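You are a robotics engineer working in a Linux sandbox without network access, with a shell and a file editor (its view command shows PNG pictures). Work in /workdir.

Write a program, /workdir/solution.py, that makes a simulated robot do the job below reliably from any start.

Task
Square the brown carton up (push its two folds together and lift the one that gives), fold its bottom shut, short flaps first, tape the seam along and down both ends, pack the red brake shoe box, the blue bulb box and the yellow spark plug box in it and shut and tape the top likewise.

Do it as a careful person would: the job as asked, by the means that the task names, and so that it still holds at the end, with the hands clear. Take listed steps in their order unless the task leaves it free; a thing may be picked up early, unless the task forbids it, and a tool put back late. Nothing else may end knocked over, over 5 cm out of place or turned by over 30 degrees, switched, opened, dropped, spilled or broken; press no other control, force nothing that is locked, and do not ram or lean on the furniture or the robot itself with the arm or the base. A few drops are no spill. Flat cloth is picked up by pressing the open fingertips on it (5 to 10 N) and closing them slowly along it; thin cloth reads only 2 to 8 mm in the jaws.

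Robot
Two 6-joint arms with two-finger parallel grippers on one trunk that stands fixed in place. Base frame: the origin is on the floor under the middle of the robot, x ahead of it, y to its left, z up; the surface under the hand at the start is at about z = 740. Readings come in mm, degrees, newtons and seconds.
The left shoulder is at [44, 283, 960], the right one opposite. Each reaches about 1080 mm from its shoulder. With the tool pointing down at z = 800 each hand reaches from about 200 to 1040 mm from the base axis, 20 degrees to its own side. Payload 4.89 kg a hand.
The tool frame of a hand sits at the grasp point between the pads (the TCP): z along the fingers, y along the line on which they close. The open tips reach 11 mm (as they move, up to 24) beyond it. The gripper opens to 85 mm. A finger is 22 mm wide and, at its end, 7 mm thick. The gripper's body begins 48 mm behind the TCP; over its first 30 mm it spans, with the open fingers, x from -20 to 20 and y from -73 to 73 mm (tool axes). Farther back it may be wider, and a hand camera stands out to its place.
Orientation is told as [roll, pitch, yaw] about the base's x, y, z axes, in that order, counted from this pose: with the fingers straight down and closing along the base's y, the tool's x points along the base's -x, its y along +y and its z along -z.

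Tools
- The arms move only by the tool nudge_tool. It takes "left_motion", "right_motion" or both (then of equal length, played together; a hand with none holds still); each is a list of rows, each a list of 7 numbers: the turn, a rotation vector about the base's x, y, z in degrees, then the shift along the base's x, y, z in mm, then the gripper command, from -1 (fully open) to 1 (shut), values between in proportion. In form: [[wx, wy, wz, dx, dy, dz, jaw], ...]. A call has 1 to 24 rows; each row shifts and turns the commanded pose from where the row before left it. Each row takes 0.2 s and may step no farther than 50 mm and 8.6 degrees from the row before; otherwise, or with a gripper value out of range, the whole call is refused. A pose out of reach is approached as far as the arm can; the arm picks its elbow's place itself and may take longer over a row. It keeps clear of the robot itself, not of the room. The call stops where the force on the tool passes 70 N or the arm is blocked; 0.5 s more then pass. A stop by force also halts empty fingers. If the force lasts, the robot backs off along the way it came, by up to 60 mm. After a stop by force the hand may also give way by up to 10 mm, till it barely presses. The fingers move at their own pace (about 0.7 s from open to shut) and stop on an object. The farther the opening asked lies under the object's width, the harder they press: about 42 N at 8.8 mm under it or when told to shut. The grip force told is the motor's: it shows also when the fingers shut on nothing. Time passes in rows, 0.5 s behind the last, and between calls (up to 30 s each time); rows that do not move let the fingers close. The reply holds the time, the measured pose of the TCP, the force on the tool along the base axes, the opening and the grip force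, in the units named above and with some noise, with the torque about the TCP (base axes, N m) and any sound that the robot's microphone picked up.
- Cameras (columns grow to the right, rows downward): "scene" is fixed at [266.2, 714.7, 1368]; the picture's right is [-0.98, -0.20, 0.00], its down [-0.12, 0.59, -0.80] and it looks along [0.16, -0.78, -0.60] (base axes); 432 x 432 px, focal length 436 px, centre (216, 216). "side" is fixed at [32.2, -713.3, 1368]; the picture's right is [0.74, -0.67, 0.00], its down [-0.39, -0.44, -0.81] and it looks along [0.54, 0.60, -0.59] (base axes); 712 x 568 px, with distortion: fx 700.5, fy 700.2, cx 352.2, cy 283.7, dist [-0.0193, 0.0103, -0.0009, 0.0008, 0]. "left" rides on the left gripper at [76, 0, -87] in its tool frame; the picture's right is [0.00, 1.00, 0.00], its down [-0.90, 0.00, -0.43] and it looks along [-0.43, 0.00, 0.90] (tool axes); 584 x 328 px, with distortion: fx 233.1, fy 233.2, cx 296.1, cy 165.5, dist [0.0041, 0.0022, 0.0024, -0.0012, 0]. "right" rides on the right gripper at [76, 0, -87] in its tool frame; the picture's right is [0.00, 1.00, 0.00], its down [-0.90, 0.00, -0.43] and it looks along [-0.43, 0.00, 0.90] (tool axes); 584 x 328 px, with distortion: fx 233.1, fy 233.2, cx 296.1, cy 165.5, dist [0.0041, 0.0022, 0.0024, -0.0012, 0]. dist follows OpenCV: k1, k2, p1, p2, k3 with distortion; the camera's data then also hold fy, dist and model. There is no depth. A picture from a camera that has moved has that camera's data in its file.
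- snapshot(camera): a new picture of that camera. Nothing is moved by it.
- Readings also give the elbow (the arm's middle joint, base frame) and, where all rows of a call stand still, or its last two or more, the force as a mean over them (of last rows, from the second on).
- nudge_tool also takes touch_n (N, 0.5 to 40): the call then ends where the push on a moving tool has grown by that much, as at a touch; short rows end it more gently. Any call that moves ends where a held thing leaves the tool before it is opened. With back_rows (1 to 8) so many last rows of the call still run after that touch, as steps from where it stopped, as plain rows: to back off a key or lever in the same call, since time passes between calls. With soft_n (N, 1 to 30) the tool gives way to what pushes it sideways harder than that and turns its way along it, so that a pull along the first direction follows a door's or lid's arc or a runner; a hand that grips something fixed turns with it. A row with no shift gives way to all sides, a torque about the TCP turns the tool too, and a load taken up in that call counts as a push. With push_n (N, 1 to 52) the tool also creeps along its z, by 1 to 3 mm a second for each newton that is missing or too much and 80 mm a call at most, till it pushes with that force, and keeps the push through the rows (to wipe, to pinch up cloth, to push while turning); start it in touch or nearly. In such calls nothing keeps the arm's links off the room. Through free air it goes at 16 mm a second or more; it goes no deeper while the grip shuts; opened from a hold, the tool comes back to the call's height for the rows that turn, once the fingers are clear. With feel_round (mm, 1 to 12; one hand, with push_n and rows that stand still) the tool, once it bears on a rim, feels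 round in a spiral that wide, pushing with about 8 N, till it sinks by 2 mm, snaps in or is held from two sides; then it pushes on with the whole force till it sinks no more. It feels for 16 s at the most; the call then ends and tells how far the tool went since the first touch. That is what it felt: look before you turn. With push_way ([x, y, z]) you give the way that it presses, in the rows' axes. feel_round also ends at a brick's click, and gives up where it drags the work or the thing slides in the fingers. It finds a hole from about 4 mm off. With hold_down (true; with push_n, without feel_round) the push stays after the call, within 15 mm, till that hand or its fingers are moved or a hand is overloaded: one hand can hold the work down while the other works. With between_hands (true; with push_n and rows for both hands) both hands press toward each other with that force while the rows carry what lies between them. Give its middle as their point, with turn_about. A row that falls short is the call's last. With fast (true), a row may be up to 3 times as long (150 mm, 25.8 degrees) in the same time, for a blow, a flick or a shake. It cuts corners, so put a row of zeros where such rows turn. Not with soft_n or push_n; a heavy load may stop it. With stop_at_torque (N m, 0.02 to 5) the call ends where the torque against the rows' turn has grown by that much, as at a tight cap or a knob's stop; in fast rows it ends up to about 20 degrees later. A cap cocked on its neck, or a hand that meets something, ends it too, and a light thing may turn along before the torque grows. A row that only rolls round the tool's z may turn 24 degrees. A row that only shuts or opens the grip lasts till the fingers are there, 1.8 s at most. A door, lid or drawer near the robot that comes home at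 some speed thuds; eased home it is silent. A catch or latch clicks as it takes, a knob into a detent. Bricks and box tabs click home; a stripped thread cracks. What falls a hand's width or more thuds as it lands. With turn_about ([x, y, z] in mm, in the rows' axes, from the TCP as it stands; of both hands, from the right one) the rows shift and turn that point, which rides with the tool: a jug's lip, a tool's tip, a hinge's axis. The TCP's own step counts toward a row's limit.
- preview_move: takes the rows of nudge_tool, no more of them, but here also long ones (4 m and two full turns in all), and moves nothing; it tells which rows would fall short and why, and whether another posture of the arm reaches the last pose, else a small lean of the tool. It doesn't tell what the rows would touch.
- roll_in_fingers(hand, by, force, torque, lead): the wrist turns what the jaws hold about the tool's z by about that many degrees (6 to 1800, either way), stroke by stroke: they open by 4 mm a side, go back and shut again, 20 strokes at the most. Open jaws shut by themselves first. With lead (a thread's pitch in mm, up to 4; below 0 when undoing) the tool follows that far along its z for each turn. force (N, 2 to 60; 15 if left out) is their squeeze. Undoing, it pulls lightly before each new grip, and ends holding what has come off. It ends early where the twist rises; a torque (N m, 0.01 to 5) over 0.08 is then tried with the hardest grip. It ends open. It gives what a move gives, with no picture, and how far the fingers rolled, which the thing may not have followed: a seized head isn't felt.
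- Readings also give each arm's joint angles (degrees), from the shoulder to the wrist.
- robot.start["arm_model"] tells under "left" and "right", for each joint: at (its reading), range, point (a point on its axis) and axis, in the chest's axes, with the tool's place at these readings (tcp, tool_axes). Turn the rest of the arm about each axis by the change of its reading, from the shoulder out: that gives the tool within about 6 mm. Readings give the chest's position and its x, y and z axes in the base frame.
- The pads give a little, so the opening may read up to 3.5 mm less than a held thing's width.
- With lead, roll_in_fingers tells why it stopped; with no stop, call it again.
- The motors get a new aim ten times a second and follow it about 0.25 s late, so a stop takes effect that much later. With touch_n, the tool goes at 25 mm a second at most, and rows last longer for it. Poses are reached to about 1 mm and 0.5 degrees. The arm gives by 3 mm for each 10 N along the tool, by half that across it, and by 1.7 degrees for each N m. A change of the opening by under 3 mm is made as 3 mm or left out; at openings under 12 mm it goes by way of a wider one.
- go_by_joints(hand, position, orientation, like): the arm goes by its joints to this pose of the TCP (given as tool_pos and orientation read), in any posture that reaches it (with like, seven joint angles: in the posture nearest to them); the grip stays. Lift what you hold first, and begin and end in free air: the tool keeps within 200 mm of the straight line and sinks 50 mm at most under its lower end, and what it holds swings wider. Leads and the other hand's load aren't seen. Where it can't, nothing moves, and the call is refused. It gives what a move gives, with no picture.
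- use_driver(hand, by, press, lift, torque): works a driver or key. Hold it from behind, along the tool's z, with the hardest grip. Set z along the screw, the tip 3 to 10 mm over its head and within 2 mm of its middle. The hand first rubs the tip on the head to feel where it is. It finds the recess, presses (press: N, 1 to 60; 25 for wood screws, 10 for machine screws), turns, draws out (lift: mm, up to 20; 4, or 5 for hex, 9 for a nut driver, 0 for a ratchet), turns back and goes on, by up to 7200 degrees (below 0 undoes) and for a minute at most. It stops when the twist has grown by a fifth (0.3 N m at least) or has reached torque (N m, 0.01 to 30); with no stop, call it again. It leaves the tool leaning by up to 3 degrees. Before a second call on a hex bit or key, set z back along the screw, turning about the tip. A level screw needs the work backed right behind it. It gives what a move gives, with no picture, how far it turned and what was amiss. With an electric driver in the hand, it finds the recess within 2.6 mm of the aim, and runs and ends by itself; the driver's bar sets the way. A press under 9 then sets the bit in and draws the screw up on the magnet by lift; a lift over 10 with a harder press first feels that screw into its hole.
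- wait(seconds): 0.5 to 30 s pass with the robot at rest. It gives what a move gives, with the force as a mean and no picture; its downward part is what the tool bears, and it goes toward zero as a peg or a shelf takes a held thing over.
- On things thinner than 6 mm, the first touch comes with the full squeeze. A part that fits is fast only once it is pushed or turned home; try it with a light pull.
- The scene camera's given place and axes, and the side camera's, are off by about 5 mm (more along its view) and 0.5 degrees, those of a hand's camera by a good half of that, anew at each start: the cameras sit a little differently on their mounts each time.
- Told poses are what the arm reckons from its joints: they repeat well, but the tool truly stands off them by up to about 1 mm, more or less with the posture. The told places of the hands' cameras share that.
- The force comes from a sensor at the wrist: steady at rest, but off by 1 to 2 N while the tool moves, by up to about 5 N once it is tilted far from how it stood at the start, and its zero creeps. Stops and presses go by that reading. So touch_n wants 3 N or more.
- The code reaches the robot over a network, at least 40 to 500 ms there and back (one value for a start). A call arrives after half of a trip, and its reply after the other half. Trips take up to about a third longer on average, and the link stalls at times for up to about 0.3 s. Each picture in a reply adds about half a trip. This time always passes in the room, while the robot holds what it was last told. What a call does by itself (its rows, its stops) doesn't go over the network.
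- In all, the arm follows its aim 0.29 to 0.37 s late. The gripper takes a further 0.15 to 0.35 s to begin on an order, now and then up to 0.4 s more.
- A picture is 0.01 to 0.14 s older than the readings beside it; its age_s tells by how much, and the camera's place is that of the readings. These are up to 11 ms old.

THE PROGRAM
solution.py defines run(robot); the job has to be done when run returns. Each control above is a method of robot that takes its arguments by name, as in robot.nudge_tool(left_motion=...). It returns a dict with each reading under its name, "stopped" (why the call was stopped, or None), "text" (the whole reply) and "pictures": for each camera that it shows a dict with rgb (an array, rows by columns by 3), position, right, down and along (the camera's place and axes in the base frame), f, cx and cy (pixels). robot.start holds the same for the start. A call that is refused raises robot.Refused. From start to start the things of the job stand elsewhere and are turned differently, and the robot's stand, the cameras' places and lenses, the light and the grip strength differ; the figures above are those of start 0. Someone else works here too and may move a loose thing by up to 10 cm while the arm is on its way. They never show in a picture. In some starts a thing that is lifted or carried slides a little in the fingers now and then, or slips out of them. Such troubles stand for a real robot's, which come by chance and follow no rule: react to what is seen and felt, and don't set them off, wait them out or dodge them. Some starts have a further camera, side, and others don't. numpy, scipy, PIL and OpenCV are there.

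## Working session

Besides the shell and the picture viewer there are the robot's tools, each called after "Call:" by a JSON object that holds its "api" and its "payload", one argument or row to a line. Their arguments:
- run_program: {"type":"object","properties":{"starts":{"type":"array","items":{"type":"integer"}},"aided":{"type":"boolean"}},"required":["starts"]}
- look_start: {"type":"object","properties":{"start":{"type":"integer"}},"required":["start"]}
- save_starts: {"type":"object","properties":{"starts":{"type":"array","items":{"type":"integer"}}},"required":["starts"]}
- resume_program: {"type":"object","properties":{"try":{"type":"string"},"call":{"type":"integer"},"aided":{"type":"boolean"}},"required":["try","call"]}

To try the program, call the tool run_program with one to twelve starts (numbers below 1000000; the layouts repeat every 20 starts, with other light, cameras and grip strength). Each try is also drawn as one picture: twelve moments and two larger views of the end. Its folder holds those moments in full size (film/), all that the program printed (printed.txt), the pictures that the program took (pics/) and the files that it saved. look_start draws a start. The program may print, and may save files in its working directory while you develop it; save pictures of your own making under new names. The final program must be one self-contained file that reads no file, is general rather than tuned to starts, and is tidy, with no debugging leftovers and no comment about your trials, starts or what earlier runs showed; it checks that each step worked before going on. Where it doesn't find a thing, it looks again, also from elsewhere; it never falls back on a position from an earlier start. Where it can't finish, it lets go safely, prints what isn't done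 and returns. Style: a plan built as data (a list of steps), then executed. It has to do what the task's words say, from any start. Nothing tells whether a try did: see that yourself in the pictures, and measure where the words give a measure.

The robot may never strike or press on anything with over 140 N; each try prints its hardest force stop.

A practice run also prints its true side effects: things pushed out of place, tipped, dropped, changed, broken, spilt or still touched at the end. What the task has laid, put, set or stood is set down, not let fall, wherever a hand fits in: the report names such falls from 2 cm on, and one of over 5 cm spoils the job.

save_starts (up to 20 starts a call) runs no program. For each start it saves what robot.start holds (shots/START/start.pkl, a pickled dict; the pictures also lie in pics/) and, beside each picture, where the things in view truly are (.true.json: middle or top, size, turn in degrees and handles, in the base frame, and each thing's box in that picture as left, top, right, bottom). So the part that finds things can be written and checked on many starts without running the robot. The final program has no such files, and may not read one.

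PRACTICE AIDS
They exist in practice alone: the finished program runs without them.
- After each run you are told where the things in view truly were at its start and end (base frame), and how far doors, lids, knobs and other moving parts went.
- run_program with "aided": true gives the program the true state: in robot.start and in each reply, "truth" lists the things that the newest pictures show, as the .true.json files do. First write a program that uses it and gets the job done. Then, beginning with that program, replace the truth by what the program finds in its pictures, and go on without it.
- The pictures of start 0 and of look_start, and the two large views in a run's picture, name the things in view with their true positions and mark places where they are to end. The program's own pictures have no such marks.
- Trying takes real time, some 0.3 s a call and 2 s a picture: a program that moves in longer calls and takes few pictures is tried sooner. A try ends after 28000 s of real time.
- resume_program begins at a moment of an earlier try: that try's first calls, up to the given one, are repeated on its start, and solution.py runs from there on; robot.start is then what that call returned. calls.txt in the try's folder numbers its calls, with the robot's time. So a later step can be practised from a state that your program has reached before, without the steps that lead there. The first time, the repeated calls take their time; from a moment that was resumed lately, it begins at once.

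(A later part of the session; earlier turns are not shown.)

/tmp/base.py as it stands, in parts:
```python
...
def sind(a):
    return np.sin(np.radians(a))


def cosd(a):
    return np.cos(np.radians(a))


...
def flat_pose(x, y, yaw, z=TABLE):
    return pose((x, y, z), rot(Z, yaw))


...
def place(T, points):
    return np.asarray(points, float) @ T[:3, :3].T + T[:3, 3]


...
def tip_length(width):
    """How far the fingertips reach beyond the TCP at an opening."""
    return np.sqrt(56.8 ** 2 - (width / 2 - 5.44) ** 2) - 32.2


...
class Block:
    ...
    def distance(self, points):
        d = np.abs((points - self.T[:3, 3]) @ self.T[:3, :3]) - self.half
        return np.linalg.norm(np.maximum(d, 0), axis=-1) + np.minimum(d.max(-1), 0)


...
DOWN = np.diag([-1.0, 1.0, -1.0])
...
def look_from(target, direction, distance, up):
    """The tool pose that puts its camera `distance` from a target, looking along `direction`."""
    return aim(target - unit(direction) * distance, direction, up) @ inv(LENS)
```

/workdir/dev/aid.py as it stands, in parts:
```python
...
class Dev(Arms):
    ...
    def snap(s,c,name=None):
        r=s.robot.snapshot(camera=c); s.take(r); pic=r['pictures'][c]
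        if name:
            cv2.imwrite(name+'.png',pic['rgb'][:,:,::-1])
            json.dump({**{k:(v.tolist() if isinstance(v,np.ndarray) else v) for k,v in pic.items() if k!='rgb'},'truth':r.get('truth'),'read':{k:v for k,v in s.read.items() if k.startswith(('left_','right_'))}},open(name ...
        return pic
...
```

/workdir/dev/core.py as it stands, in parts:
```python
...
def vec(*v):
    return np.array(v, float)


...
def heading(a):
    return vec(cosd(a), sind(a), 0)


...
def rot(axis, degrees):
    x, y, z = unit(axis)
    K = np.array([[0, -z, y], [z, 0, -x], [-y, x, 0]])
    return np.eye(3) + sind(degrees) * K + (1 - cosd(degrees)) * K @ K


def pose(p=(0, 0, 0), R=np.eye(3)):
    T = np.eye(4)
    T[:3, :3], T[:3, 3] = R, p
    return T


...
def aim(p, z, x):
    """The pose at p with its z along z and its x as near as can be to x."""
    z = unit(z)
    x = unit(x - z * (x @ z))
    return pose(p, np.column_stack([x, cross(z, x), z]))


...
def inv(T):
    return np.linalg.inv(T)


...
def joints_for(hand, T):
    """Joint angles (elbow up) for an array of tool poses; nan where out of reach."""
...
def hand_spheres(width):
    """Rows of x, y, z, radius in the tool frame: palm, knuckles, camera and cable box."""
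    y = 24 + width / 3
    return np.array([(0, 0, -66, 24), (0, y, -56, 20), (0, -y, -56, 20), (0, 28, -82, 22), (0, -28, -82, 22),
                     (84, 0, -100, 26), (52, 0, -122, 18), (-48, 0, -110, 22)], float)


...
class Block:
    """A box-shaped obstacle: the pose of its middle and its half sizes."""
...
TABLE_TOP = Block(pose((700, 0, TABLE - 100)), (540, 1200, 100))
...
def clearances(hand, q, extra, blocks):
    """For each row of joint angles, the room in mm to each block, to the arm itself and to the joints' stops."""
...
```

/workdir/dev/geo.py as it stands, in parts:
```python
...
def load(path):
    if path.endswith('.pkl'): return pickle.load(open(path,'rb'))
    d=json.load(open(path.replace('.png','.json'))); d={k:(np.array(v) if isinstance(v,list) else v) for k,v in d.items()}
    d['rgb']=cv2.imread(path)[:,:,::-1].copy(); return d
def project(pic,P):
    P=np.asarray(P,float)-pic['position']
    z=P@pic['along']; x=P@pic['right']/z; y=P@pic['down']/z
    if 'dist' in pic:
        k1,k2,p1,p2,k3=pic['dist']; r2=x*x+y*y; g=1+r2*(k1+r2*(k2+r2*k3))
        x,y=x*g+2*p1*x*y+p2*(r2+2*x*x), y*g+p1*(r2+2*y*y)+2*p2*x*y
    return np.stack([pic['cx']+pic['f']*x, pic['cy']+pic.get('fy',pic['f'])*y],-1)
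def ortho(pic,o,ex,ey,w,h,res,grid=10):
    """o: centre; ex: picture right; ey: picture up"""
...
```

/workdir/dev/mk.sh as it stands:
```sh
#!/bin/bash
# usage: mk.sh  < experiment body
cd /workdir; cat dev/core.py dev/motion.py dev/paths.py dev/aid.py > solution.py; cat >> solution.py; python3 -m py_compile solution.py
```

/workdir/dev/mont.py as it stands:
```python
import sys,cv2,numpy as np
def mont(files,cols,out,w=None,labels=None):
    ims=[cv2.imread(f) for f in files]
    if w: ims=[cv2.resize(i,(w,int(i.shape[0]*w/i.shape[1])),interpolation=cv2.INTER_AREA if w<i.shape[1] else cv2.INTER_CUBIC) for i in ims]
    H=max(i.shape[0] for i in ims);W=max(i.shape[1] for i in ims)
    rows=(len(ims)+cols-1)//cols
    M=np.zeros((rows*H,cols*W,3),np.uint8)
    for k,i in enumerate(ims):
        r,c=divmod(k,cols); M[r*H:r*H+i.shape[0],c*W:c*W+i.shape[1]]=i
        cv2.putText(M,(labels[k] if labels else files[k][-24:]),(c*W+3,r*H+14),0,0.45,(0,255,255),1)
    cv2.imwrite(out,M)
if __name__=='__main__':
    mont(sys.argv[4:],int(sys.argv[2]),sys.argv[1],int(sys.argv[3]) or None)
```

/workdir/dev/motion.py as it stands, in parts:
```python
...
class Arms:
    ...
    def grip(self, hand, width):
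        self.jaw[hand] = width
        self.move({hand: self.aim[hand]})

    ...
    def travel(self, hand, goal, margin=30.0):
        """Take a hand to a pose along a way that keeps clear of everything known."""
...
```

```bash
cd /workdir; python3 - <<'E'
import pickle,glob,json
L={}
for s in range(20):
    d=f'runs/0{34 if s<10 else 35}_start{s}'
    T=pickle.load(open(d+'/T.pkl','rb'))
    for f in glob.glob(f'shots/{s}/**/*.true.json',recursive=True):
        j=json.load(open(f)); j=j if isinstance(j,list) else j.get('things',j)
        for t in j:
            T.setdefault(t['name'].replace('brown carton ',''),t)
    L[s]=T
    print(s,{n.split()[-1]:(*[round(x) for x in T[n]['centre'][:2]],round(T[n].get('yaw',0))) if n in T else None for n in('brown carton','red tape gun','spares board','carton leaflet','water tub','yellow duster')})
pickle.dump(L,open('dev/layouts.pkl','wb'))
for n in ('red tape gun','carton leaflet','water tub','yellow duster','red brake shoe box','inside'): print(L[0][n])
E
python3 dev/mont.py /tmp/m.png 4 440 runs/035_start{10,13,16,17,18,19}/{right0,left0}.png
```

```text
0 {'carton': (386, -152, -63), 'gun': (439, -561, -3), 'board': (524, 240, 22), 'leaflet': (819, -310, -111), 'tub': (816, 300, -90), 'duster': (659, -743, 0)}
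1 {'carton': (333, -137, -90), 'gun': (441, -565, -2), 'board': (434, 141, -106), 'leaflet': (793, -309, -96), 'tub': (766, 300, -90), 'duster': (609, -743, 0)}
2 {'carton': (583, -195, -66), 'gun': (667, -613, 0), 'board': (662, 141, 118), 'leaflet': None, 'tub': None, 'duster': (859, -793, 0)}
3 {'carton': (381, -115, -90), 'gun': (411, -540, 0), 'board': (468, 139, 92), 'leaflet': (836, -200, -90), 'tub': (766, 300, -90), 'duster': (609, -743, 0)}
4 {'carton': (337, -189, -76), 'gun': (430, -648, -7), 'board': (407, 115, -49), 'leaflet': (772, -300, -108), 'tub': (766, 200, -90), 'duster': (609, -843, 0)}
5 {'carton': (431, -165, -90), 'gun': (461, -589, 0), 'board': (474, 133, 122), 'leaflet': (886, -250, -90), 'tub': None, 'duster': (659, -793, 0)}
6 {'carton': (376, -216, -28), 'gun': (432, -598, -9), 'board': (366, 158, -23), 'leaflet': (811, -206, -83), 'tub': (766, 250, -90), 'duster': (609, -793, 0)}
7 {'carton': (418, -36, -99), 'gun': (528, -494, 6), 'board': (437, 250, -83), 'leaflet': (837, -19, -84), 'tub': (816, 350, -90), 'duster': (659, -693, 0)}
8 {'carton': (419, -169, -88), 'gun': (487, -609, -6), 'board': (489, 150, 138), 'leaflet': (844, -120, -96), 'tub': (816, 250, -90), 'duster': (659, -793, 0)}
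9 {'carton': (433, -202, -36), 'gun': (469, -650, -4), 'board': (390, 87, 81), 'leaflet': (826, -333, -102), 'tub': (766, 200, -90), 'duster': (609, -843, 0)}
10 {'carton': (410, -176, -98), 'gun': None, 'board': (364, 133, -147), 'leaflet': (810, -202, -78), 'tub': (766, 200, -90), 'duster': None}
11 {'carton': (381, -140, -92), 'gun': (389, -544, -1), 'board': (374, 116, -91), 'leaflet': (767, -201, -99), 'tub': (766, 300, -90), 'duster': (609, -743, 0)}
12 {'carton': (472, -182, -88), 'gun': (461, -590, 0), 'board': (445, 178, 124), 'leaflet': None, 'tub': (816, 250, -90), 'duster': (659, -793, 0)}
13 {'carton': (345, -159, -63), 'gun': (464, -560, 2), 'board': (381, 188, -36), 'leaflet': None, 'tub': (766, 300, -90), 'duster': (609, -743, 0)}
14 {'carton': (433, -199, -92), 'gun': (440, -592, 8), 'board': (508, 170, 111), 'leaflet': None, 'tub': (816, 250, -90), 'duster': (659, -793, 0)}
15 {'carton': (495, -230, -86), 'gun': (436, -623, 5), 'board': (515, 152, -174), 'leaflet': None, 'tub': (816, 250, -90), 'duster': (659, -793, 0)}
16 {'carton': (421, -77, 4), 'gun': (427, -499, -4), 'board': (518, 266, -12), 'leaflet': (844, -237, -101), 'tub': (816, 350, -90), 'duster': (659, -693, 0)}
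17 {'carton': (355, -119, -89), 'gun': (373, -560, -1), 'board': (398, 206, -29), 'leaflet': (787, -106, -71), 'tub': (766, 300, -90), 'duster': (609, -743, 0)}
18 {'carton': (381, -183, -68), 'gun': (446, -603, -4), 'board': (378, 124, -3), 'leaflet': None, 'tub': (816, 250, -90), 'duster': (659, -793, 0)}
19 {'carton': (371, -127, -81), 'gun': (484, -594, 7), 'board': (412, 178, 17), 'leaflet': (827, -228, -103), 'tub': (816, 250, -90), 'duster': (659, -793, 0)}
{'name': 'red tape gun', 'centre': [439.0, -561.0, 769.0], 'size': [307.0, 125.0, 58.0], 'yaw': -3.0, 'tilt': 0, 'foot_top_z': [740.0, 798.0], 'handles': [[345.0, -573.0, 769.0]]}
{'name': 'carton leaflet', 'centre': [819.0, -310.0, 873.0], 'size': [420.0, 193.0, 265.0], 'yaw': -111.0, 'tilt': 0, 'foot_top_z': [740.0, 1005.0]}
{'name': 'water tub', 'centre': [816.0, 300.0, 767.0], 'size': [175.0, 135.0, 55.0], 'yaw': -90.0, 'tilt': 0, 'foot_top_z': [740.0, 795.0]}
{'name': 'yellow duster', 'centre': [659.0, -743.0, 762.0], 'corners': [[587.0, -672.0, 769.0], [625.0, -841.0, 762.0], [765.0, -784.0, 757.0], [747.0, -697.0, 752.0]], 'top_z': 811.0, 'own_corners': [[718.0, -720.0, 745.0], [765.0, -784.0, 757.0], [609.0, -685.0, 783.0], [654.0, -653.0, 741.0]], 'lies_open': 0.2}
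{'name': 'red brake shoe box', 'centre': [491.0, 324.0, 776.0], 'size': [115.0, 56.0, 36.0], 'yaw': 26.0, 'tilt': 0, 'foot_top_z': [758.0, 794.0]}
{'name': 'brown carton inside', 'top': [347.0, -172.0, 828.0], 'size': [228.0, 158.0], 'yaw': -63.0}
```

View /tmp/m.png

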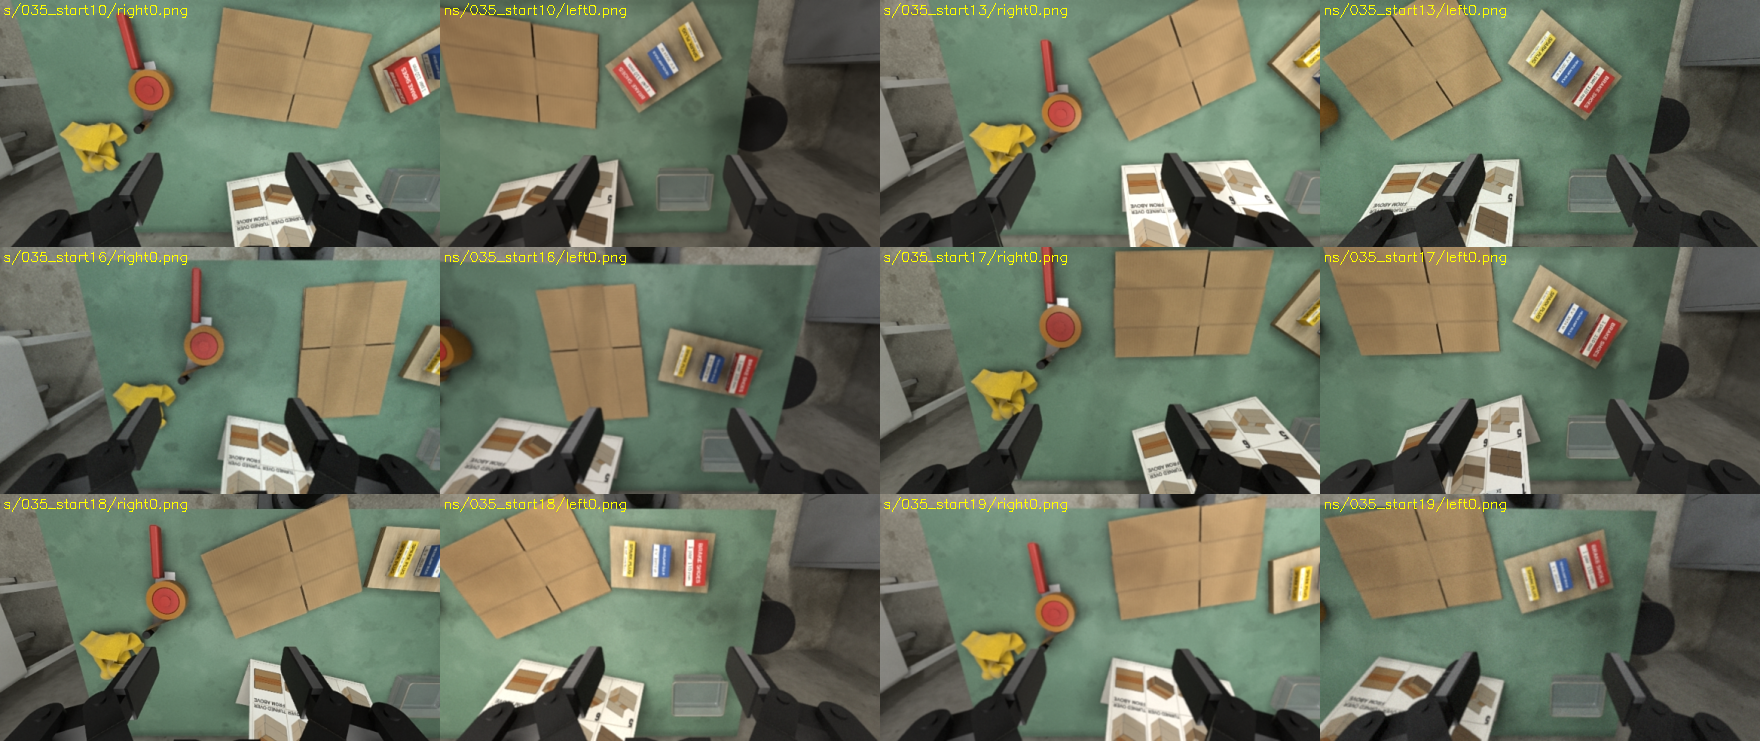

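```bash
cd /workdir; dev/mk.sh <<'E'
def run(robot):
    b=Dev(robot); b.blocks['shelf']=Block(pose((940,0,1470)),(200,1000,100))
    P=vec(450,-250,950)
    b.jaw['left']=85.
    b.travel('left',look_from(P+vec(0,0,75),-Y,300,-Z) if False else aim(P+vec(0,330,75),-Y,Z)@inv(pose((76,0,-87),rot(Y,-12))))
    b.jaw['right']=56.
    for k,yaw in enumerate((0,90,-90)):
        b.travel('right',aim(P,-Z,-heading(yaw)))
        b.snap('left','h%d'%k)
    b.grip('right',30); b.snap('left','h3')
E
```

```text
(no output)
```

Call:
{"api": "run_program", "payload": {
  "starts": [2]
}}

```text
start 2: the program crashed; ended at 0 s after 0 calls; force stops 0; side effects: none; picture: runs/036_start2/film.png
truly, at the start (base frame, mm): brown carton middle [583.0, -195.0, 742.0], turned -66.0 degrees; red brake shoe box middle [582.0, 99.0, 776.0], turned 121.0 degrees; brown carton inside top [543.0, -213.0, 828.0], turned -66.0 degrees; blue bulb box middle [662.0, 141.0, 780.0], turned 118.0 degrees; yellow spark plug box middle [738.0, 180.0, 771.0], turned 114.0 degrees; brown carton back bottom flap middle [568.0, -388.0, 752.0], turned to 0.0 degrees (shut 90.0, open 0.0); brown carton right bottom flap middle [586.0, -419.0, 745.0], turned to -0.0 degrees (shut 90.0, open 0.0); brown carton back wall middle [654.0, -350.0, 752.0], turned to 178.0 degrees (shut 90.0, open 0.0); spares board middle [662.0, 141.0, 749.0], turned 118.0 degrees; red tape gun middle [667.0, -613.0, 769.0], turned 0.0 degrees; brown carton back top flap middle [739.0, -311.0, 752.0], turned to 0.0 degrees (shut 90.0, open 0.0); brown carton front bottom flap middle [498.0, -234.0, 742.0], turned to 0.0 degrees (shut 90.0, open 0.0); brown carton left bottom flap middle [487.0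, -200.0, 749.0], turned to 0.0 degrees (shut 90.0, open 0.0); brown carton left wall middle [569.0, -163.0, 749.0], turned to 2.0 degrees (shut 90.0, open 0.0); brown carton front top flap middle [669.0, -156.0, 742.0], turned to 0.0 degrees (shut 90.0, open 0.0); brown carton left top flap middle [651.0, -126.0, 749.0], turned to 0.0 degrees (shut 90.0, open 0.0)
truly, at the end (base frame, mm): brown carton middle [583.0, -195.0, 742.0], turned -66.0 degrees; red brake shoe box middle [582.0, 99.0, 776.0], turned 121.0 degrees; brown carton inside top [543.0, -213.0, 828.0], turned -66.0 degrees; blue bulb box middle [662.0, 141.0, 780.0], turned 118.0 degrees; yellow spark plug box middle [738.0, 180.0, 771.0], turned 114.0 degrees; brown carton back bottom flap middle [568.0, -388.0, 752.0], turned to 0.0 degrees (shut 90.0, open 0.0); brown carton right bottom flap middle [586.0, -419.0, 745.0], turned to -0.0 degrees (shut 90.0, open 0.0); brown carton back wall middle [654.0, -350.0, 752.0], turned to 178.0 degrees (shut 90.0, open 0.0); spares board middle [662.0, 141.0, 749.0], turned 118.0 degrees; red tape gun middle [667.0, -613.0, 769.0], turned 0.0 degrees; brown carton back top flap middle [739.0, -311.0, 752.0], turned to 0.0 degrees (shut 90.0, open 0.0); brown carton front bottom flap middle [498.0, -234.0, 742.0], turned to 0.0 degrees (shut 90.0, open 0.0); brown carton left bottom flap middle [487.0, -200.0, 749.0], turned to 0.0 degrees (shut 90.0, open 0.0); brown carton left wall middle [569.0, -163.0, 749.0], turned to 2.0 degrees (shut 90.0, open 0.0); brown carton front top flap middle [669.0, -156.0, 742.0], turned to 0.0 degrees (shut 90.0, open 0.0); brown carton left top flap middle [651.0, -126.0, 749.0], turned to 0.0 degrees (shut 90.0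, open 0.0)
truly, parts that move: brown carton back bottom flap turns from 90 (shut) to 0 (open) degrees: 0 at the start, 0 to 0 on the way, 0 at the end; brown carton right bottom flap turns from 90 (shut) to 0 (open) degrees: -0 at the start, -0 to -0 on the way, -0 at the end; brown carton back wall turns from 90 (shut) to 0 (open) degrees: 178 at the start, 178 to 178 on the way, 178 at the end; brown carton back top flap turns from 90 (shut) to 0 (open) degrees: 0 at the start, 0 to 0 on the way, 0 at the end; brown carton front bottom flap turns from 90 (shut) to 0 (open) degrees: 0 at the start, 0 to 0 on the way, 0 at the end; brown carton left bottom flap turns from 90 (shut) to 0 (open) degrees: 0 at the start, 0 to 0 on the way, 0 at the end; brown carton left wall turns from 90 (shut) to 0 (open) degrees: 2 at the start, 2 to 2 on the way, 2 at the end; brown carton front top flap turns from 90 (shut) to 0 (open) degrees: 0 at the start, 0 to 0 on the way, 0 at the end
Traceback (most recent call last):
  File "solution.py", line 480, in run
    b.travel('left',look_from(P+vec(0,0,75),-Y,300,-Z) if False else aim(P+vec(0,330,75),-Y,Z)@inv(pose((76,0,-87),rot(Y,-12))))
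    ~~~~~~~~^^^^^^^^^^^^^^^^^^^^^^^^^^^^^^^^^^^^^^^^^^^^^^^^^^^^^^^^^^^^^^^^^^^^^^^^^^^^^^^^^^^^^^^^^^^^^^^^^^^^^^^^^^^^^^^^^^^^
  File "solution.py", line 316, in travel
    raise Trouble('a pose is out of reach of the %s hand' % hand)
<run_path>.Trouble: a pose is out of reach of the left hand
```

```bash
cd /workdir; cat dev/core.py dev/motion.py dev/paths.py > /tmp/base.py; python3 - <<'E'
exec(open('/tmp/base.py').read())
V=inv(pose((76,0,-87),rot(Y,-12)))
for P in (vec(450,-250,950),vec(600,-250,1000)):
  for b in (-90,-70,-50,-110):
    for up in (Z,-Z,X,-X):
        T=aim(P+75*Z-330*heading(b),heading(b),up)@V
        q=joints_for('left',T[None]); r=clearances('left',q,hand_spheres(85),{'t':TABLE_TOP})
        print(P,b,up,np.round(q[0]),min(v[0] for v in r.values()).round())
E
```

```text
[ 450. -250.  950.] -90 [0. 0. 1.] [  10.   53.  103.  -63.   16. -130.] -6.0
[ 450. -250.  950.] -90 [-0. -0. -1.] [ 10.  13. 128. 180.  16. -50.] 15.0
[ 450. -250.  950.] -90 [1. 0. 0.] [ 13.  35. 133. 258.  25. -90.] 97.0
[ 450. -250.  950.] -90 [-1. -0. -0.] [  8.  27.  96.  33.   4. -90.] -99.0
[ 450. -250.  950.] -70 [0. 0. 1.] [  21.   53.  128.  -71.   42. -167.] -85.0
[ 450. -250.  950.] -70 [-0. -0. -1.] [ 21.  10. 140. 223.  42. -13.] 78.0
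[ 450. -250.  950.] -70 [1. 0. 0.] [ 37.  33. 142. 265.  69. -90.] 30.0
[ 450. -250.  950.] -70 [-1. -0. -0.] [ 10.  36. 128. 254.  18.  90.] 42.0
[ 450. -250.  950.] -50 [0. 0. 1.] [  50.   54.  130.  -74.   90. -180.] -124.0
[ 450. -250.  950.] -50 [-0. -0. -1.] [ 50.  12. 139. 229.  90.  -0.] 82.0
[ 450. -250.  950.] -50 [1. 0. 0.] [ 68.  36. 128. 254. 120. -90.] 35.0
[ 450. -250.  950.] -50 [-1. -0. -0.] [ 28.  33. 142. 265.  56.  90.] 31.0
[ 450. -250.  950.] -110 [0. 0. 1.] [ 10.  53.  73. -14.  16. -50.] 16.0
[ 450. -250.  950.] -110 [-0. -0. -1.] [  10.   20.   94.   75.   16. -130.] 16.0
[ 450. -250.  950.] -110 [1. 0. 0.] [  8.  21. 105.  36.   0.  90.] -137.0
[ 450. -250.  950.] -110 [-1. -0. -0.] [ 11.  48.  60.  18.  21. -90.] 65.0
[ 600. -250. 1000.] -90 [0. 0. 1.] [   7.   58.   75.  282.   14. -122.] -142.0
[ 600. -250. 1000.] -90 [-0. -0. -1.] [  7.  21. 104. 156.  14. -58.] 0.0
[ 600. -250. 1000.] -90 [1. 0. 0.] [  9.  36. 112. 237.  21. -90.] 70.0
[ 600. -250. 1000.] -90 [-1. -0. -0.] [  6.  42.  63.  15.   6. -90.] -81.0
[ 600. -250. 1000.] -70 [0. 0. 1.] [  14.   49.  110.  270.   36. -163.] -17.0
[ 600. -250. 1000.] -70 [-0. -0. -1.] [ 14.  16. 120. 205.  36. -17.] 107.0
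[ 600. -250. 1000.] -70 [1. 0. 0.] [ 24.  29. 127. 246.  56. -90.] 138.0
[ 600. -250. 1000.] -70 [-1. -0. -0.] [  7.  39. 104. 233.  15.  90.] 12.0
[ 600. -250. 1000.] -50 [0. 0. 1.] [  33.   46.  121.  270.   73. -176.] -43.0
[ 600. -250. 1000.] -50 [-0. -0. -1.] [ 33.  12. 126. 216.  73.  -4.] 71.0
[ 600. -250. 1000.] -50 [1. 0. 0.] [ 48.  31. 123. 244. 100. -90.] 84.0
[ 600. -250. 1000.] -50 [-1. -0. -0.] [ 18.  30. 124. 244.  46.  90.] 145.0
[ 600. -250. 1000.] -110 [0. 0. 1.] [  8.  73.  24. -39.  17. -44.] 30.0
[ 600. -250. 1000.] -110 [-0. -0. -1.] [   8.   38.   58.   51.   17. -136.] 30.0
[ 600. -250. 1000.] -110 [1. 0. 0.] [ 6. 35. 74. 20.  2. 90.] -118.0
[ 600. -250. 1000.] -110 [-1. -0. -0.] [  9.  nan  nan  nan  23. -90.] -999.0
```

```bash
cd /workdir; dev/mk.sh <<'E'
def run(robot):
    b=Dev(robot); b.blocks['shelf']=Block(pose((940,0,1470)),(200,1000,100))
    P=vec(600,-250,1000); d=heading(-60)
    b.jaw['right']=56.
    b.travel('right',aim(P,-Z,-heading(30)))
    b.travel('left',aim(P+75*Z-270*d,d,X)@inv(pose((76,0,-87),rot(Y,-12))))
    for k,yaw in enumerate((30,120,-60)):
        b.travel('right',aim(P,-Z,-heading(yaw)))
        b.snap('left','h%d'%k)
    b.grip('right',30); b.snap('left','h3')
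E
```

```text
(no output)
```

Call:
{"api": "resume_program", "payload": {
  "try": "034_start2",
  "call": 1,
  "aided": true
}}

```text
start 2: the program ran to its end; ended at 26 s after 11 calls; force stops 0; side effects: none; picture: runs/037_start2/film.png
truly, at the start (base frame, mm): brown carton middle [583.0, -195.0, 742.0], turned -66.0 degrees; red brake shoe box middle [582.0, 99.0, 776.0], turned 121.0 degrees; brown carton inside top [543.0, -213.0, 828.0], turned -66.0 degrees; blue bulb box middle [662.0, 141.0, 780.0], turned 118.0 degrees; yellow spark plug box middle [738.0, 180.0, 771.0], turned 114.0 degrees; brown carton back bottom flap middle [568.0, -388.0, 752.0], turned to 0.0 degrees (shut 90.0, open 0.0); brown carton right bottom flap middle [586.0, -419.0, 745.0], turned to -0.0 degrees (shut 90.0, open 0.0); brown carton back wall middle [654.0, -350.0, 752.0], turned to 178.0 degrees (shut 90.0, open 0.0); spares board middle [662.0, 141.0, 749.0], turned 118.0 degrees; red tape gun middle [667.0, -613.0, 769.0], turned 0.0 degrees; brown carton back top flap middle [739.0, -311.0, 752.0], turned to 0.0 degrees (shut 90.0, open 0.0); brown carton front bottom flap middle [498.0, -234.0, 742.0], turned to 0.0 degrees (shut 90.0, open 0.0); brown carton left bottom flap middle [487.0, -200.0, 749.0], turned to 0.0 degrees (shut 90.0, open 0.0); brown carton left wall middle [569.0, -163.0, 749.0], turned to 2.0 degrees (shut 90.0, open 0.0); brown carton front top flap middle [669.0, -156.0, 742.0], turned to 0.0 degrees (shut 90.0, open 0.0); brown carton left top flap middle [651.0, -126.0, 749.0], turned to 0.0 degrees (shut 90.0, open 0.0)
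truly, at the end (base frame, mm): brown carton middle [583.0, -195.0, 742.0], turned -66.0 degrees; red brake shoe box middle [582.0, 99.0, 776.0], turned 121.0 degrees; brown carton inside top [543.0, -213.0, 828.0], turned -66.0 degrees; blue bulb box middle [662.0, 141.0, 780.0], turned 118.0 degrees; yellow spark plug box middle [738.0, 180.0, 771.0], turned 114.0 degrees; brown carton left wall middle [569.0, -163.0, 749.0], turned to 2.0 degrees (shut 90.0, open 0.0); brown carton back wall middle [654.0, -350.0, 752.0], turned to 178.0 degrees (shut 90.0, open 0.0); brown carton front bottom flap middle [498.0, -234.0, 742.0], turned to 0.0 degrees (shut 90.0, open 0.0); brown carton left bottom flap middle [487.0, -200.0, 749.0], turned to 0.0 degrees (shut 90.0, open 0.0); brown carton front top flap middle [669.0, -156.0, 742.0], turned to 0.0 degrees (shut 90.0, open 0.0); brown carton left top flap middle [651.0, -126.0, 749.0], turned to 0.0 degrees (shut 90.0, open 0.0); brown carton back bottom flap middle [568.0, -388.0, 752.0], turned to 0.0 degrees (shut 90.0, open 0.0); brown carton back top flap middle [739.0, -311.0, 752.0], turned to 0.0 degrees (shut 90.0, open 0.0); brown carton right bottom flap middle [586.0, -419.0, 745.0], turned to -0.0 degrees (shut 90.0, open 0.0); red tape gun middle [667.0, -613.0, 769.0], turned 0.0 degrees
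truly, parts that move: brown carton back bottom flap turns from 90 (shut) to 0 (open) degrees: 0 at the start, 0 to 0 on the way, 0 at the end; brown carton right bottom flap turns from 90 (shut) to 0 (open) degrees: -0 at the start, -0 to -0 on the way, -0 at the end; brown carton back wall turns from 90 (shut) to 0 (open) degrees: 178 at the start, 178 to 178 on the way, 178 at the end; brown carton back top flap turns from 90 (shut) to 0 (open) degrees: 0 at the start, 0 to 0 on the way, 0 at the end; brown carton front bottom flap turns from 90 (shut) to 0 (open) degrees: 0 at the start, 0 to 0 on the way, 0 at the end; brown carton left bottom flap turns from 90 (shut) to 0 (open) degrees: 0 at the start, 0 to 0 on the way, 0 at the end; brown carton left wall turns from 90 (shut) to 0 (open) degrees: 2 at the start, 2 to 2 on the way, 2 at the end; brown carton front top flap turns from 90 (shut) to 0 (open) degrees: 0 at the start, 0 to 0 on the way, 0 at the end
```

```bash
cd /workdir; python3 - <<'E'
import sys; sys.path.insert(0,'dev'); from geo import *
import json
def L(p):
    d=json.load(open(p+'.json')); d={k:(np.array(v) if k in('position','right','down','along','dist') else v) for k,v in d.items()}; d['rgb']=cv2.imread(p+'.png')[:,:,::-1].copy(); return d
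ims=[]
h=lambda a:np.array([np.cos(np.radians(a)),np.sin(np.radians(a)),0])
for k in range(4):
    p=L(f'runs/037_start2/h{k}'); p['rgb']=(255*(p['rgb']/255)**0.6).astype(np.uint8)
    ims.append(ortho(p,np.array([600,-250,1100.]),-h(30),(0,0,1),260,280,0.55))
cv2.imwrite('/tmp/m.png',np.hstack(ims))
E
```

```text
(no output)
```

View /tmp/m.png

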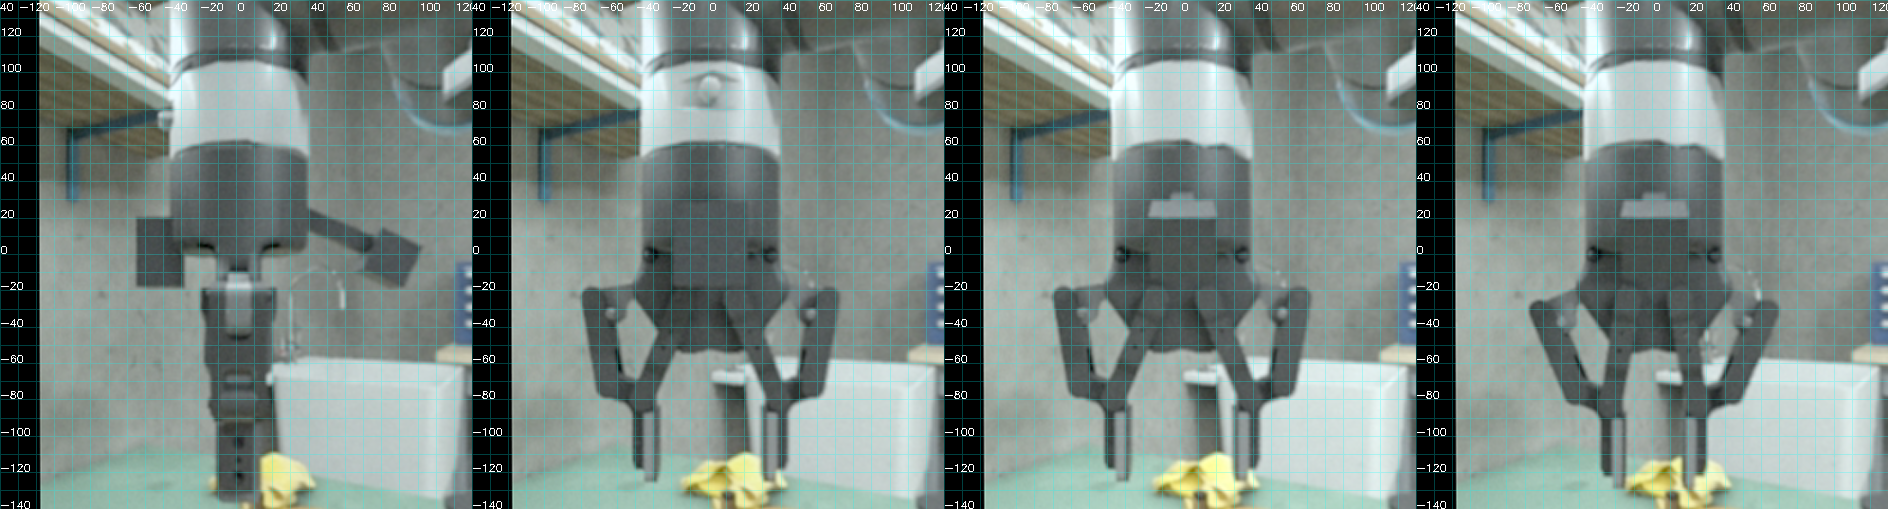

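```bash
cd /workdir
cat > /tmp/pack.py <<'E'
exec(open('/tmp/base.py').read())
import itertools,sys
SIZE=[(115,56,36),(78,46,44),(90,28,27)]
def corners(xs,ys,zs): return list(itertools.product(xs,ys,zs))
def hand(w):
    tip=tip_length(w); kn=np.interp(w,(0,30,56,85),(63.5,68,71,73))
    P=corners((-11,0,11),(-w/2-13,-w/2,w/2,w/2+13),(tip,tip-10,tip-20))+corners((-18,18),(-w/2-34,w/2+34),(tip-45,))+corners((-20,20),(-kn,kn),(-70,-84))
    P+=corners((-57,),(-18,18),(-82,-120))+[(x,y,z) for x,z in((72,-93),(91,-82),(101,-103),(82,-113)) for y in(-13,13)]
    P+=[(40*cosd(a),40*sind(a),z) for a in range(0,360,45) for z in(-100,-130,-160,-190)]
    return np.array(P,float)
H=[hand(s[1]+8) for s in SIZE]
BP=[np.array(corners(np.linspace(-.5,.5,7)*s[0],np.linspace(-.5,.5,3)*s[1],(-s[2]/2,0,s[2]/2))) for s in SIZE]
def geo(k,p):
    u,v,yaw,pitch,roll,off=p; s=SIZE[k]
    B=pose((u,v,4+s[2]/2+s[1]/2*abs(sind(roll))),rot(Z,yaw)@rot(X,roll))
    G=pose((off,0,s[2]/2+tip_length(s[1])*cosd(pitch)+11*abs(sind(pitch))-min(24,s[2]-4)),rot(Y,pitch)@DOWN)
    return B,B@G
def clear(x):
    x=x.reshape(3,6); out=[]; done=[]
    for k in range(3):
        B,T=geo(k,x[k]); P=np.vstack([place(T,H[k]),place(B,BP[k])])
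        d=np.minimum(120-abs(P[:,0]),85-abs(P[:,1]))+np.maximum(P[:,2]-190,0)*2
        out.append(d)
        for b in done: out.append(b.distance(P)+2)
        done.append(Block(pose((x[k,0],x[k,1],SIZE[k][2]/2),rot(Z,x[k,2])),np.array(SIZE[k])/2))
    return np.concatenate(out)
rng=np.random.default_rng(int(sys.argv[1])); R=float(sys.argv[2]); PI=float(sys.argv[3]); res=[]
import time; t0=time.time()
while time.time()-t0<120:
    x=np.array([[rng.uniform(-70,70),rng.uniform(-25,25),rng.uniform(-180,180),0,0,0] for k in range(3)])
    x[:,0]=rng.permutation([-60,0,60]) if rng.random()<.5 else rng.permutation([-60,60,60])
    bounds=[(-100,100),(-70,70),(-400,400),(-PI,PI),(-R,R),(-10,10)]*3+[(-50,50)]
    r=optimize.minimize(lambda z:-z[-1],np.r_[x.ravel(),-20],jac=lambda z:np.r_[np.zeros(18),-1],method='SLSQP',bounds=bounds,constraints={'type':'ineq','fun':lambda z:np.sort(clear(z[:-1]))[:40]-z[-1]},options={'maxiter':60,'eps':.05})
    res.append((clear(r.x[:-1]).min(),r.x[:-1]))
res.sort(key=lambda r:-r[0]); print(len(res))
for c,x in res[:5]: print(round(c,1),np.round(x.reshape(3,6)).astype(int).tolist())
E
export OMP_NUM_THREADS=1; (python3 /tmp/pack.py 0 0.1 25 > /tmp/p0.txt &) ; python3 /tmp/pack.py 1 12 25; sleep 3; cat /tmp/p0.txt
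```

```text
251
7.6 [[-59, -12, -62, 5, -10, 8], [64, -9, 31, -12, -12, -9], [10, 32, -140, 6, -9, 10]]
6.2 [[-54, -14, 128, 2, 12, 7], [69, -9, 127, 20, -10, 3], [1, 18, -59, 24, 1, -10]]
6.0 [[55, -6, 58, 3, -12, 2], [-57, -19, -54, 6, -10, 3], [-6, 26, 90, 0, -3, -4]]
6.0 [[-56, 12, -124, 9, -12, -6], [65, 10, -149, 21, 4, 1], [1, -11, 77, 22, 0, -10]]
5.5 [[-58, -8, 89, 12, 12, 6], [13, 21, 0, -3, 12, -2], [65, -21, 1, -7, -7, 3]]
249
4.7 [[2, 18, 84, 1, 0, 3], [71, -2, -7, -15, 0, -10], [-68, -6, 51, 17, 0, 7]]
3.6 [[54, -13, -126, 4, 0, 7], [-70, -10, 50, 19, 0, 10], [-15, 20, 145, 0, 0, -10]]
3.5 [[54, 9, -39, -1, 0, 3], [-45, 36, 89, -4, 0, -7], [-6, -36, -88, -5, 0, -5]]
3.3 [[54, -10, -124, 4, 0, 10], [-67, -2, -149, -5, 0, -3], [-5, 11, -119, 17, 0, -5]]
3.1 [[46, 0, -91, 9, 0, 7], [-56, 10, 53, 5, 0, 7], [-14, -25, -113, -9, 0, 10]]
```

```bash
cd /workdir; sed -i 's/(-R,R),(-10,10)\]\*3+\[(-50,50)\]/(-R,R),(-25,25)]*3+[(-50,50)]/; s/min(24,s\[2\]-4)/20/; s/B=pose((u,v,4+/B=pose((u,v,6+/; s/t0<120/t0<240/' /tmp/pack.py; export OMP_NUM_THREADS=1; (python3 /tmp/pack.py 2 0.1 25 > /tmp/p0.txt &) ; python3 /tmp/pack.py 3 8 25; sleep 4; cat /tmp/p0.txt
```

```text
412
10.6 [[-52, -10, -56, 7, -5, 4], [56, -19, -128, 2, 8, 4], [-1, 33, 142, -8, -8, -19]]
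9.3 [[-54, 11, 56, 4, 6, 6], [71, 19, 182, 25, -8, 12], [-7, -34, -136, -7, 1, -22]]
9.2 [[55, 9, 122, 7, -7, 5], [-65, 11, 51, 7, 8, 8], [1, -30, 121, 25, 0, 3]]
8.2 [[51, -14, -132, 3, 7, 2], [-5, 33, 34, -8, 8, -17], [-66, -17, 144, -5, 8, 2]]
7.8 [[57, 12, 120, 2, -7, 12], [-56, 9, 61, 6, 8, 11], [-10, -34, -133, -2, 8, -11]]
556
5.6 [[55, -13, -48, -2, 0, -9], [-69, -32, 44, 20, 0, 10], [-8, 31, 42, 1, 0, -25]]
5.6 [[52, -13, 36, 1, 0, 4], [-4, 34, 127, -10, 0, -6], [-63, 6, 164, -2, 0, -7]]
5.3 [[51, -2, 118, 8, 0, 9], [-70, 1, -158, -9, 0, -3], [-24, -24, 28, 4, 0, 25]]
5.3 [[-46, -16, -58, -1, 0, 8], [61, -13, 125, 13, 0, 11], [4, 31, 90, -6, 0, 0]]
4.6 [[-54, 11, 54, 2, 0, 11], [76, 3, 0, -9, 0, -5], [7, -33, 106, 19, 0, 21]]
```

```bash
cd /workdir; cat > /tmp/pack2.py <<'E'
s=open('/tmp/pack.py').read().split("rng=np.random")[0]; exec(s)
x0=np.array([[-52, -10, -56, 7, -5, 4], [56, -19, -128, 2, 8, 4], [-1, 33, 142, -8, -8, -19]],float)
rng=np.random.default_rng(0)
for PI,R,OFF in((0.01,8,20),(10,8,20),(0.01,10,20),(0.01,5,20),(0.01,8,.01)):
    best=None
    for t in range(12):
        x=x0+rng.normal(0,3,(3,6)); x[:,3]=0
        bounds=[(-100,100),(-70,70),(-400,400),(-PI,PI),(-R,R),(-OFF,OFF)]*3+[(-50,50)]
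        r=optimize.minimize(lambda z:-z[-1],np.r_[x.ravel(),-20],jac=lambda z:np.r_[np.zeros(18),-1],method='SLSQP',bounds=bounds,constraints={'type':'ineq','fun':lambda z:np.sort(clear(z[:-1]))[:40]-z[-1]},options={'maxiter':150,'eps':.02})
        c=clear(r.x[:-1]).min()
        if best is None or c>best[0]: best=(c,r.x[:-1])
    print(PI,R,OFF,round(best[0],1),np.round(best[1].reshape(3,6)).astype(int).tolist())
E
OMP_NUM_THREADS=1 python3 /tmp/pack2.py
```

```text
0.01 8 20 10.4 [[-53, -11, -56, 0, -5, 14], [57, -18, -127, 0, 8, 8], [-3, 32, 139, 0, -8, -20]]
10 8 20 11.1 [[-52, -10, -55, 5, -5, 7], [54, -19, -128, 4, 8, 0], [-2, 34, 142, -5, -8, -20]]
0.01 10 20 10.5 [[-53, -11, -55, 0, -5, 13], [52, -19, -128, 0, 7, 4], [-4, 33, 142, 0, -10, -20]]
0.01 5 20 9.2 [[-54, -12, -56, 0, -5, 14], [54, -16, -127, 0, 5, 8], [-6, 33, 135, 0, -5, -20]]
0.01 8 0.01 6.5 [[-48, -15, -50, 0, -6, 0], [56, -22, -127, 0, 8, 0], [0, 29, 127, 0, -8, 0]]
```

```bash
cd /workdir
cat > dev/stats.py <<'E'
import sys; sys.path.insert(0,'dev'); exec(open('/tmp/base.py').read())
from geo import project
import json,pickle
def L(p):
    d=json.load(open(p+'.json')); d={k:(np.array(v) if k in('position','right','down','along','dist') else v) for k,v in d.items()}; d['rgb']=cv2.imread(p+'.png')[:,:,::-1].copy(); return d
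LAY=pickle.load(open('dev/layouts.pkl','rb'))
def run_dir(s): return f'runs/0{34 if s<10 else 35}_start{s}'
if __name__=='__main__':
  S={}
  for s in range(20):
    T=LAY[s]
    for nm in ('right0','left0'):
        p=L(run_dir(s)+'/'+nm); lg=np.log(cv2.GaussianBlur(p['rgb'].astype(np.float32),(0,0),.7)+8)
        f=np.dstack([lg[...,0]-lg[...,1],lg[...,2]-lg[...,1],lg[...,1]])
        g=f[(f[...,0]<-.15)&(f[...,2]>4.2)]; ref=np.median(g,0); S.setdefault('ref',[]).append(ref)
        f=f-ref
        def add(k,P):
            uv=(project(p,P)).astype(int); ok=(uv[:,0]>0)&(uv[:,0]<584)&(uv[:,1]>0)&(uv[:,1]<190)
            if ok.any(): S.setdefault(k,[]).extend(f[uv[ok,1],uv[ok,0]])
        def fr(n): return flat_pose(*T[n]['centre'][:2],T[n]['yaw'],0)
        add('carton',place(fr('brown carton'),[(u,v,750) for u in(-80,0,100,200,260) for v in(-100,0,100)]))
        S.setdefault('table',[]).extend((g-ref)[::500])
        if nm=='left0':
            add('board',place(fr('spares board'),[(u,v,758) for u in(-70,70) for v in(-125,-45,45,125)]))
            for n,k in(('red brake shoe box','red'),('blue bulb box','blue'),('yellow spark plug box','yellow')):
                z=T[n]['size']
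                for sg in(1,-1): add(k+str(sg),place(fr(n),[(u*z[0],sg*z[1]*.3,758+z[2]) for u in(-.4,-.2,0,.2,.4)]))
        elif 'red tape gun' in T:
            G=fr('red tape gun')@pose((-94,-17,0))
            add('handle',place(G,[(a,0,785) for a in(-30,0,30,60)])); add('hub',place(G,[(134+a,25,798) for a in(-20,0,20)]))
            add('roll',place(G,[(134+46*cosd(a),25+46*sind(a),793) for a in range(0,360,45)]))
            add('duster',[(*T['yellow duster']['centre'][:2],775)])
  for k,v in S.items(): print('%-8s'%k,*[np.round(np.percentile(np.array(v)[:,i],(2,15,50,85,98)),2) for i in range(3)])
E
python3 dev/stats.py
```

```text
ref      [-0.31 -0.24 -0.21 -0.2  -0.17] [-0.2  -0.19 -0.17 -0.14 -0.12] [4.78 4.85 4.92 5.01 5.08]
carton   [0.4  0.4  0.41 0.42 0.43] [-0.18 -0.17 -0.17 -0.16 -0.15] [-0.11 -0.05  0.05  0.11  0.16]
table    [-0.03 -0.01 -0.    0.02  0.04] [-0.02 -0.01  0.    0.01  0.03] [-0.35 -0.13 -0.    0.1   0.18]
handle   [0.92 0.98 1.04 1.12 1.16] [0.03 0.07 0.09 0.1  0.11] [-0.67 -0.63 -0.55 -0.42 -0.36]
hub      [0.94 1.05 1.12 1.19 1.23] [0.05 0.06 0.07 0.09 0.1 ] [-0.71 -0.68 -0.61 -0.54 -0.42]
roll     [0.47 0.55 0.6  0.62 0.7 ] [-0.67 -0.6  -0.47 -0.36 -0.17] [-0.36 -0.17 -0.13 -0.06  0.05]
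board    [0.29 0.31 0.32 0.34 0.49] [-0.09 -0.08 -0.05 -0.04 -0.03] [-0.16  0.01  0.19  0.3   0.35]
red1     [0.55 0.78 0.96 1.18 1.32] [0.02 0.05 0.1  0.11 0.14] [-0.99 -0.67 -0.37 -0.12  0.35]
red-1    [0.17 0.21 0.24 0.3  0.45] [0.08 0.09 0.13 0.15 0.18] [0.13 0.3  0.47 0.58 0.63]
blue1    [-0.19 -0.15 -0.07  0.03  0.09] [0.36 0.43 0.55 0.62 0.64] [-0.53 -0.31 -0.18 -0.03  0.24]
blue-1   [0.16 0.19 0.21 0.23 0.23] [0.1  0.12 0.14 0.2  0.24] [0.17 0.34 0.49 0.57 0.63]
yellow1  [0.29 0.31 0.37 0.39 0.42] [-1.13 -0.93 -0.75 -0.57 -0.46] [-0.1   0.05  0.23  0.36  0.46]
yellow-1 [0.21 0.23 0.26 0.31 0.33] [-0.45 -0.14  0.01  0.05  0.1 ] [0.12 0.34 0.46 0.55 0.62]
```

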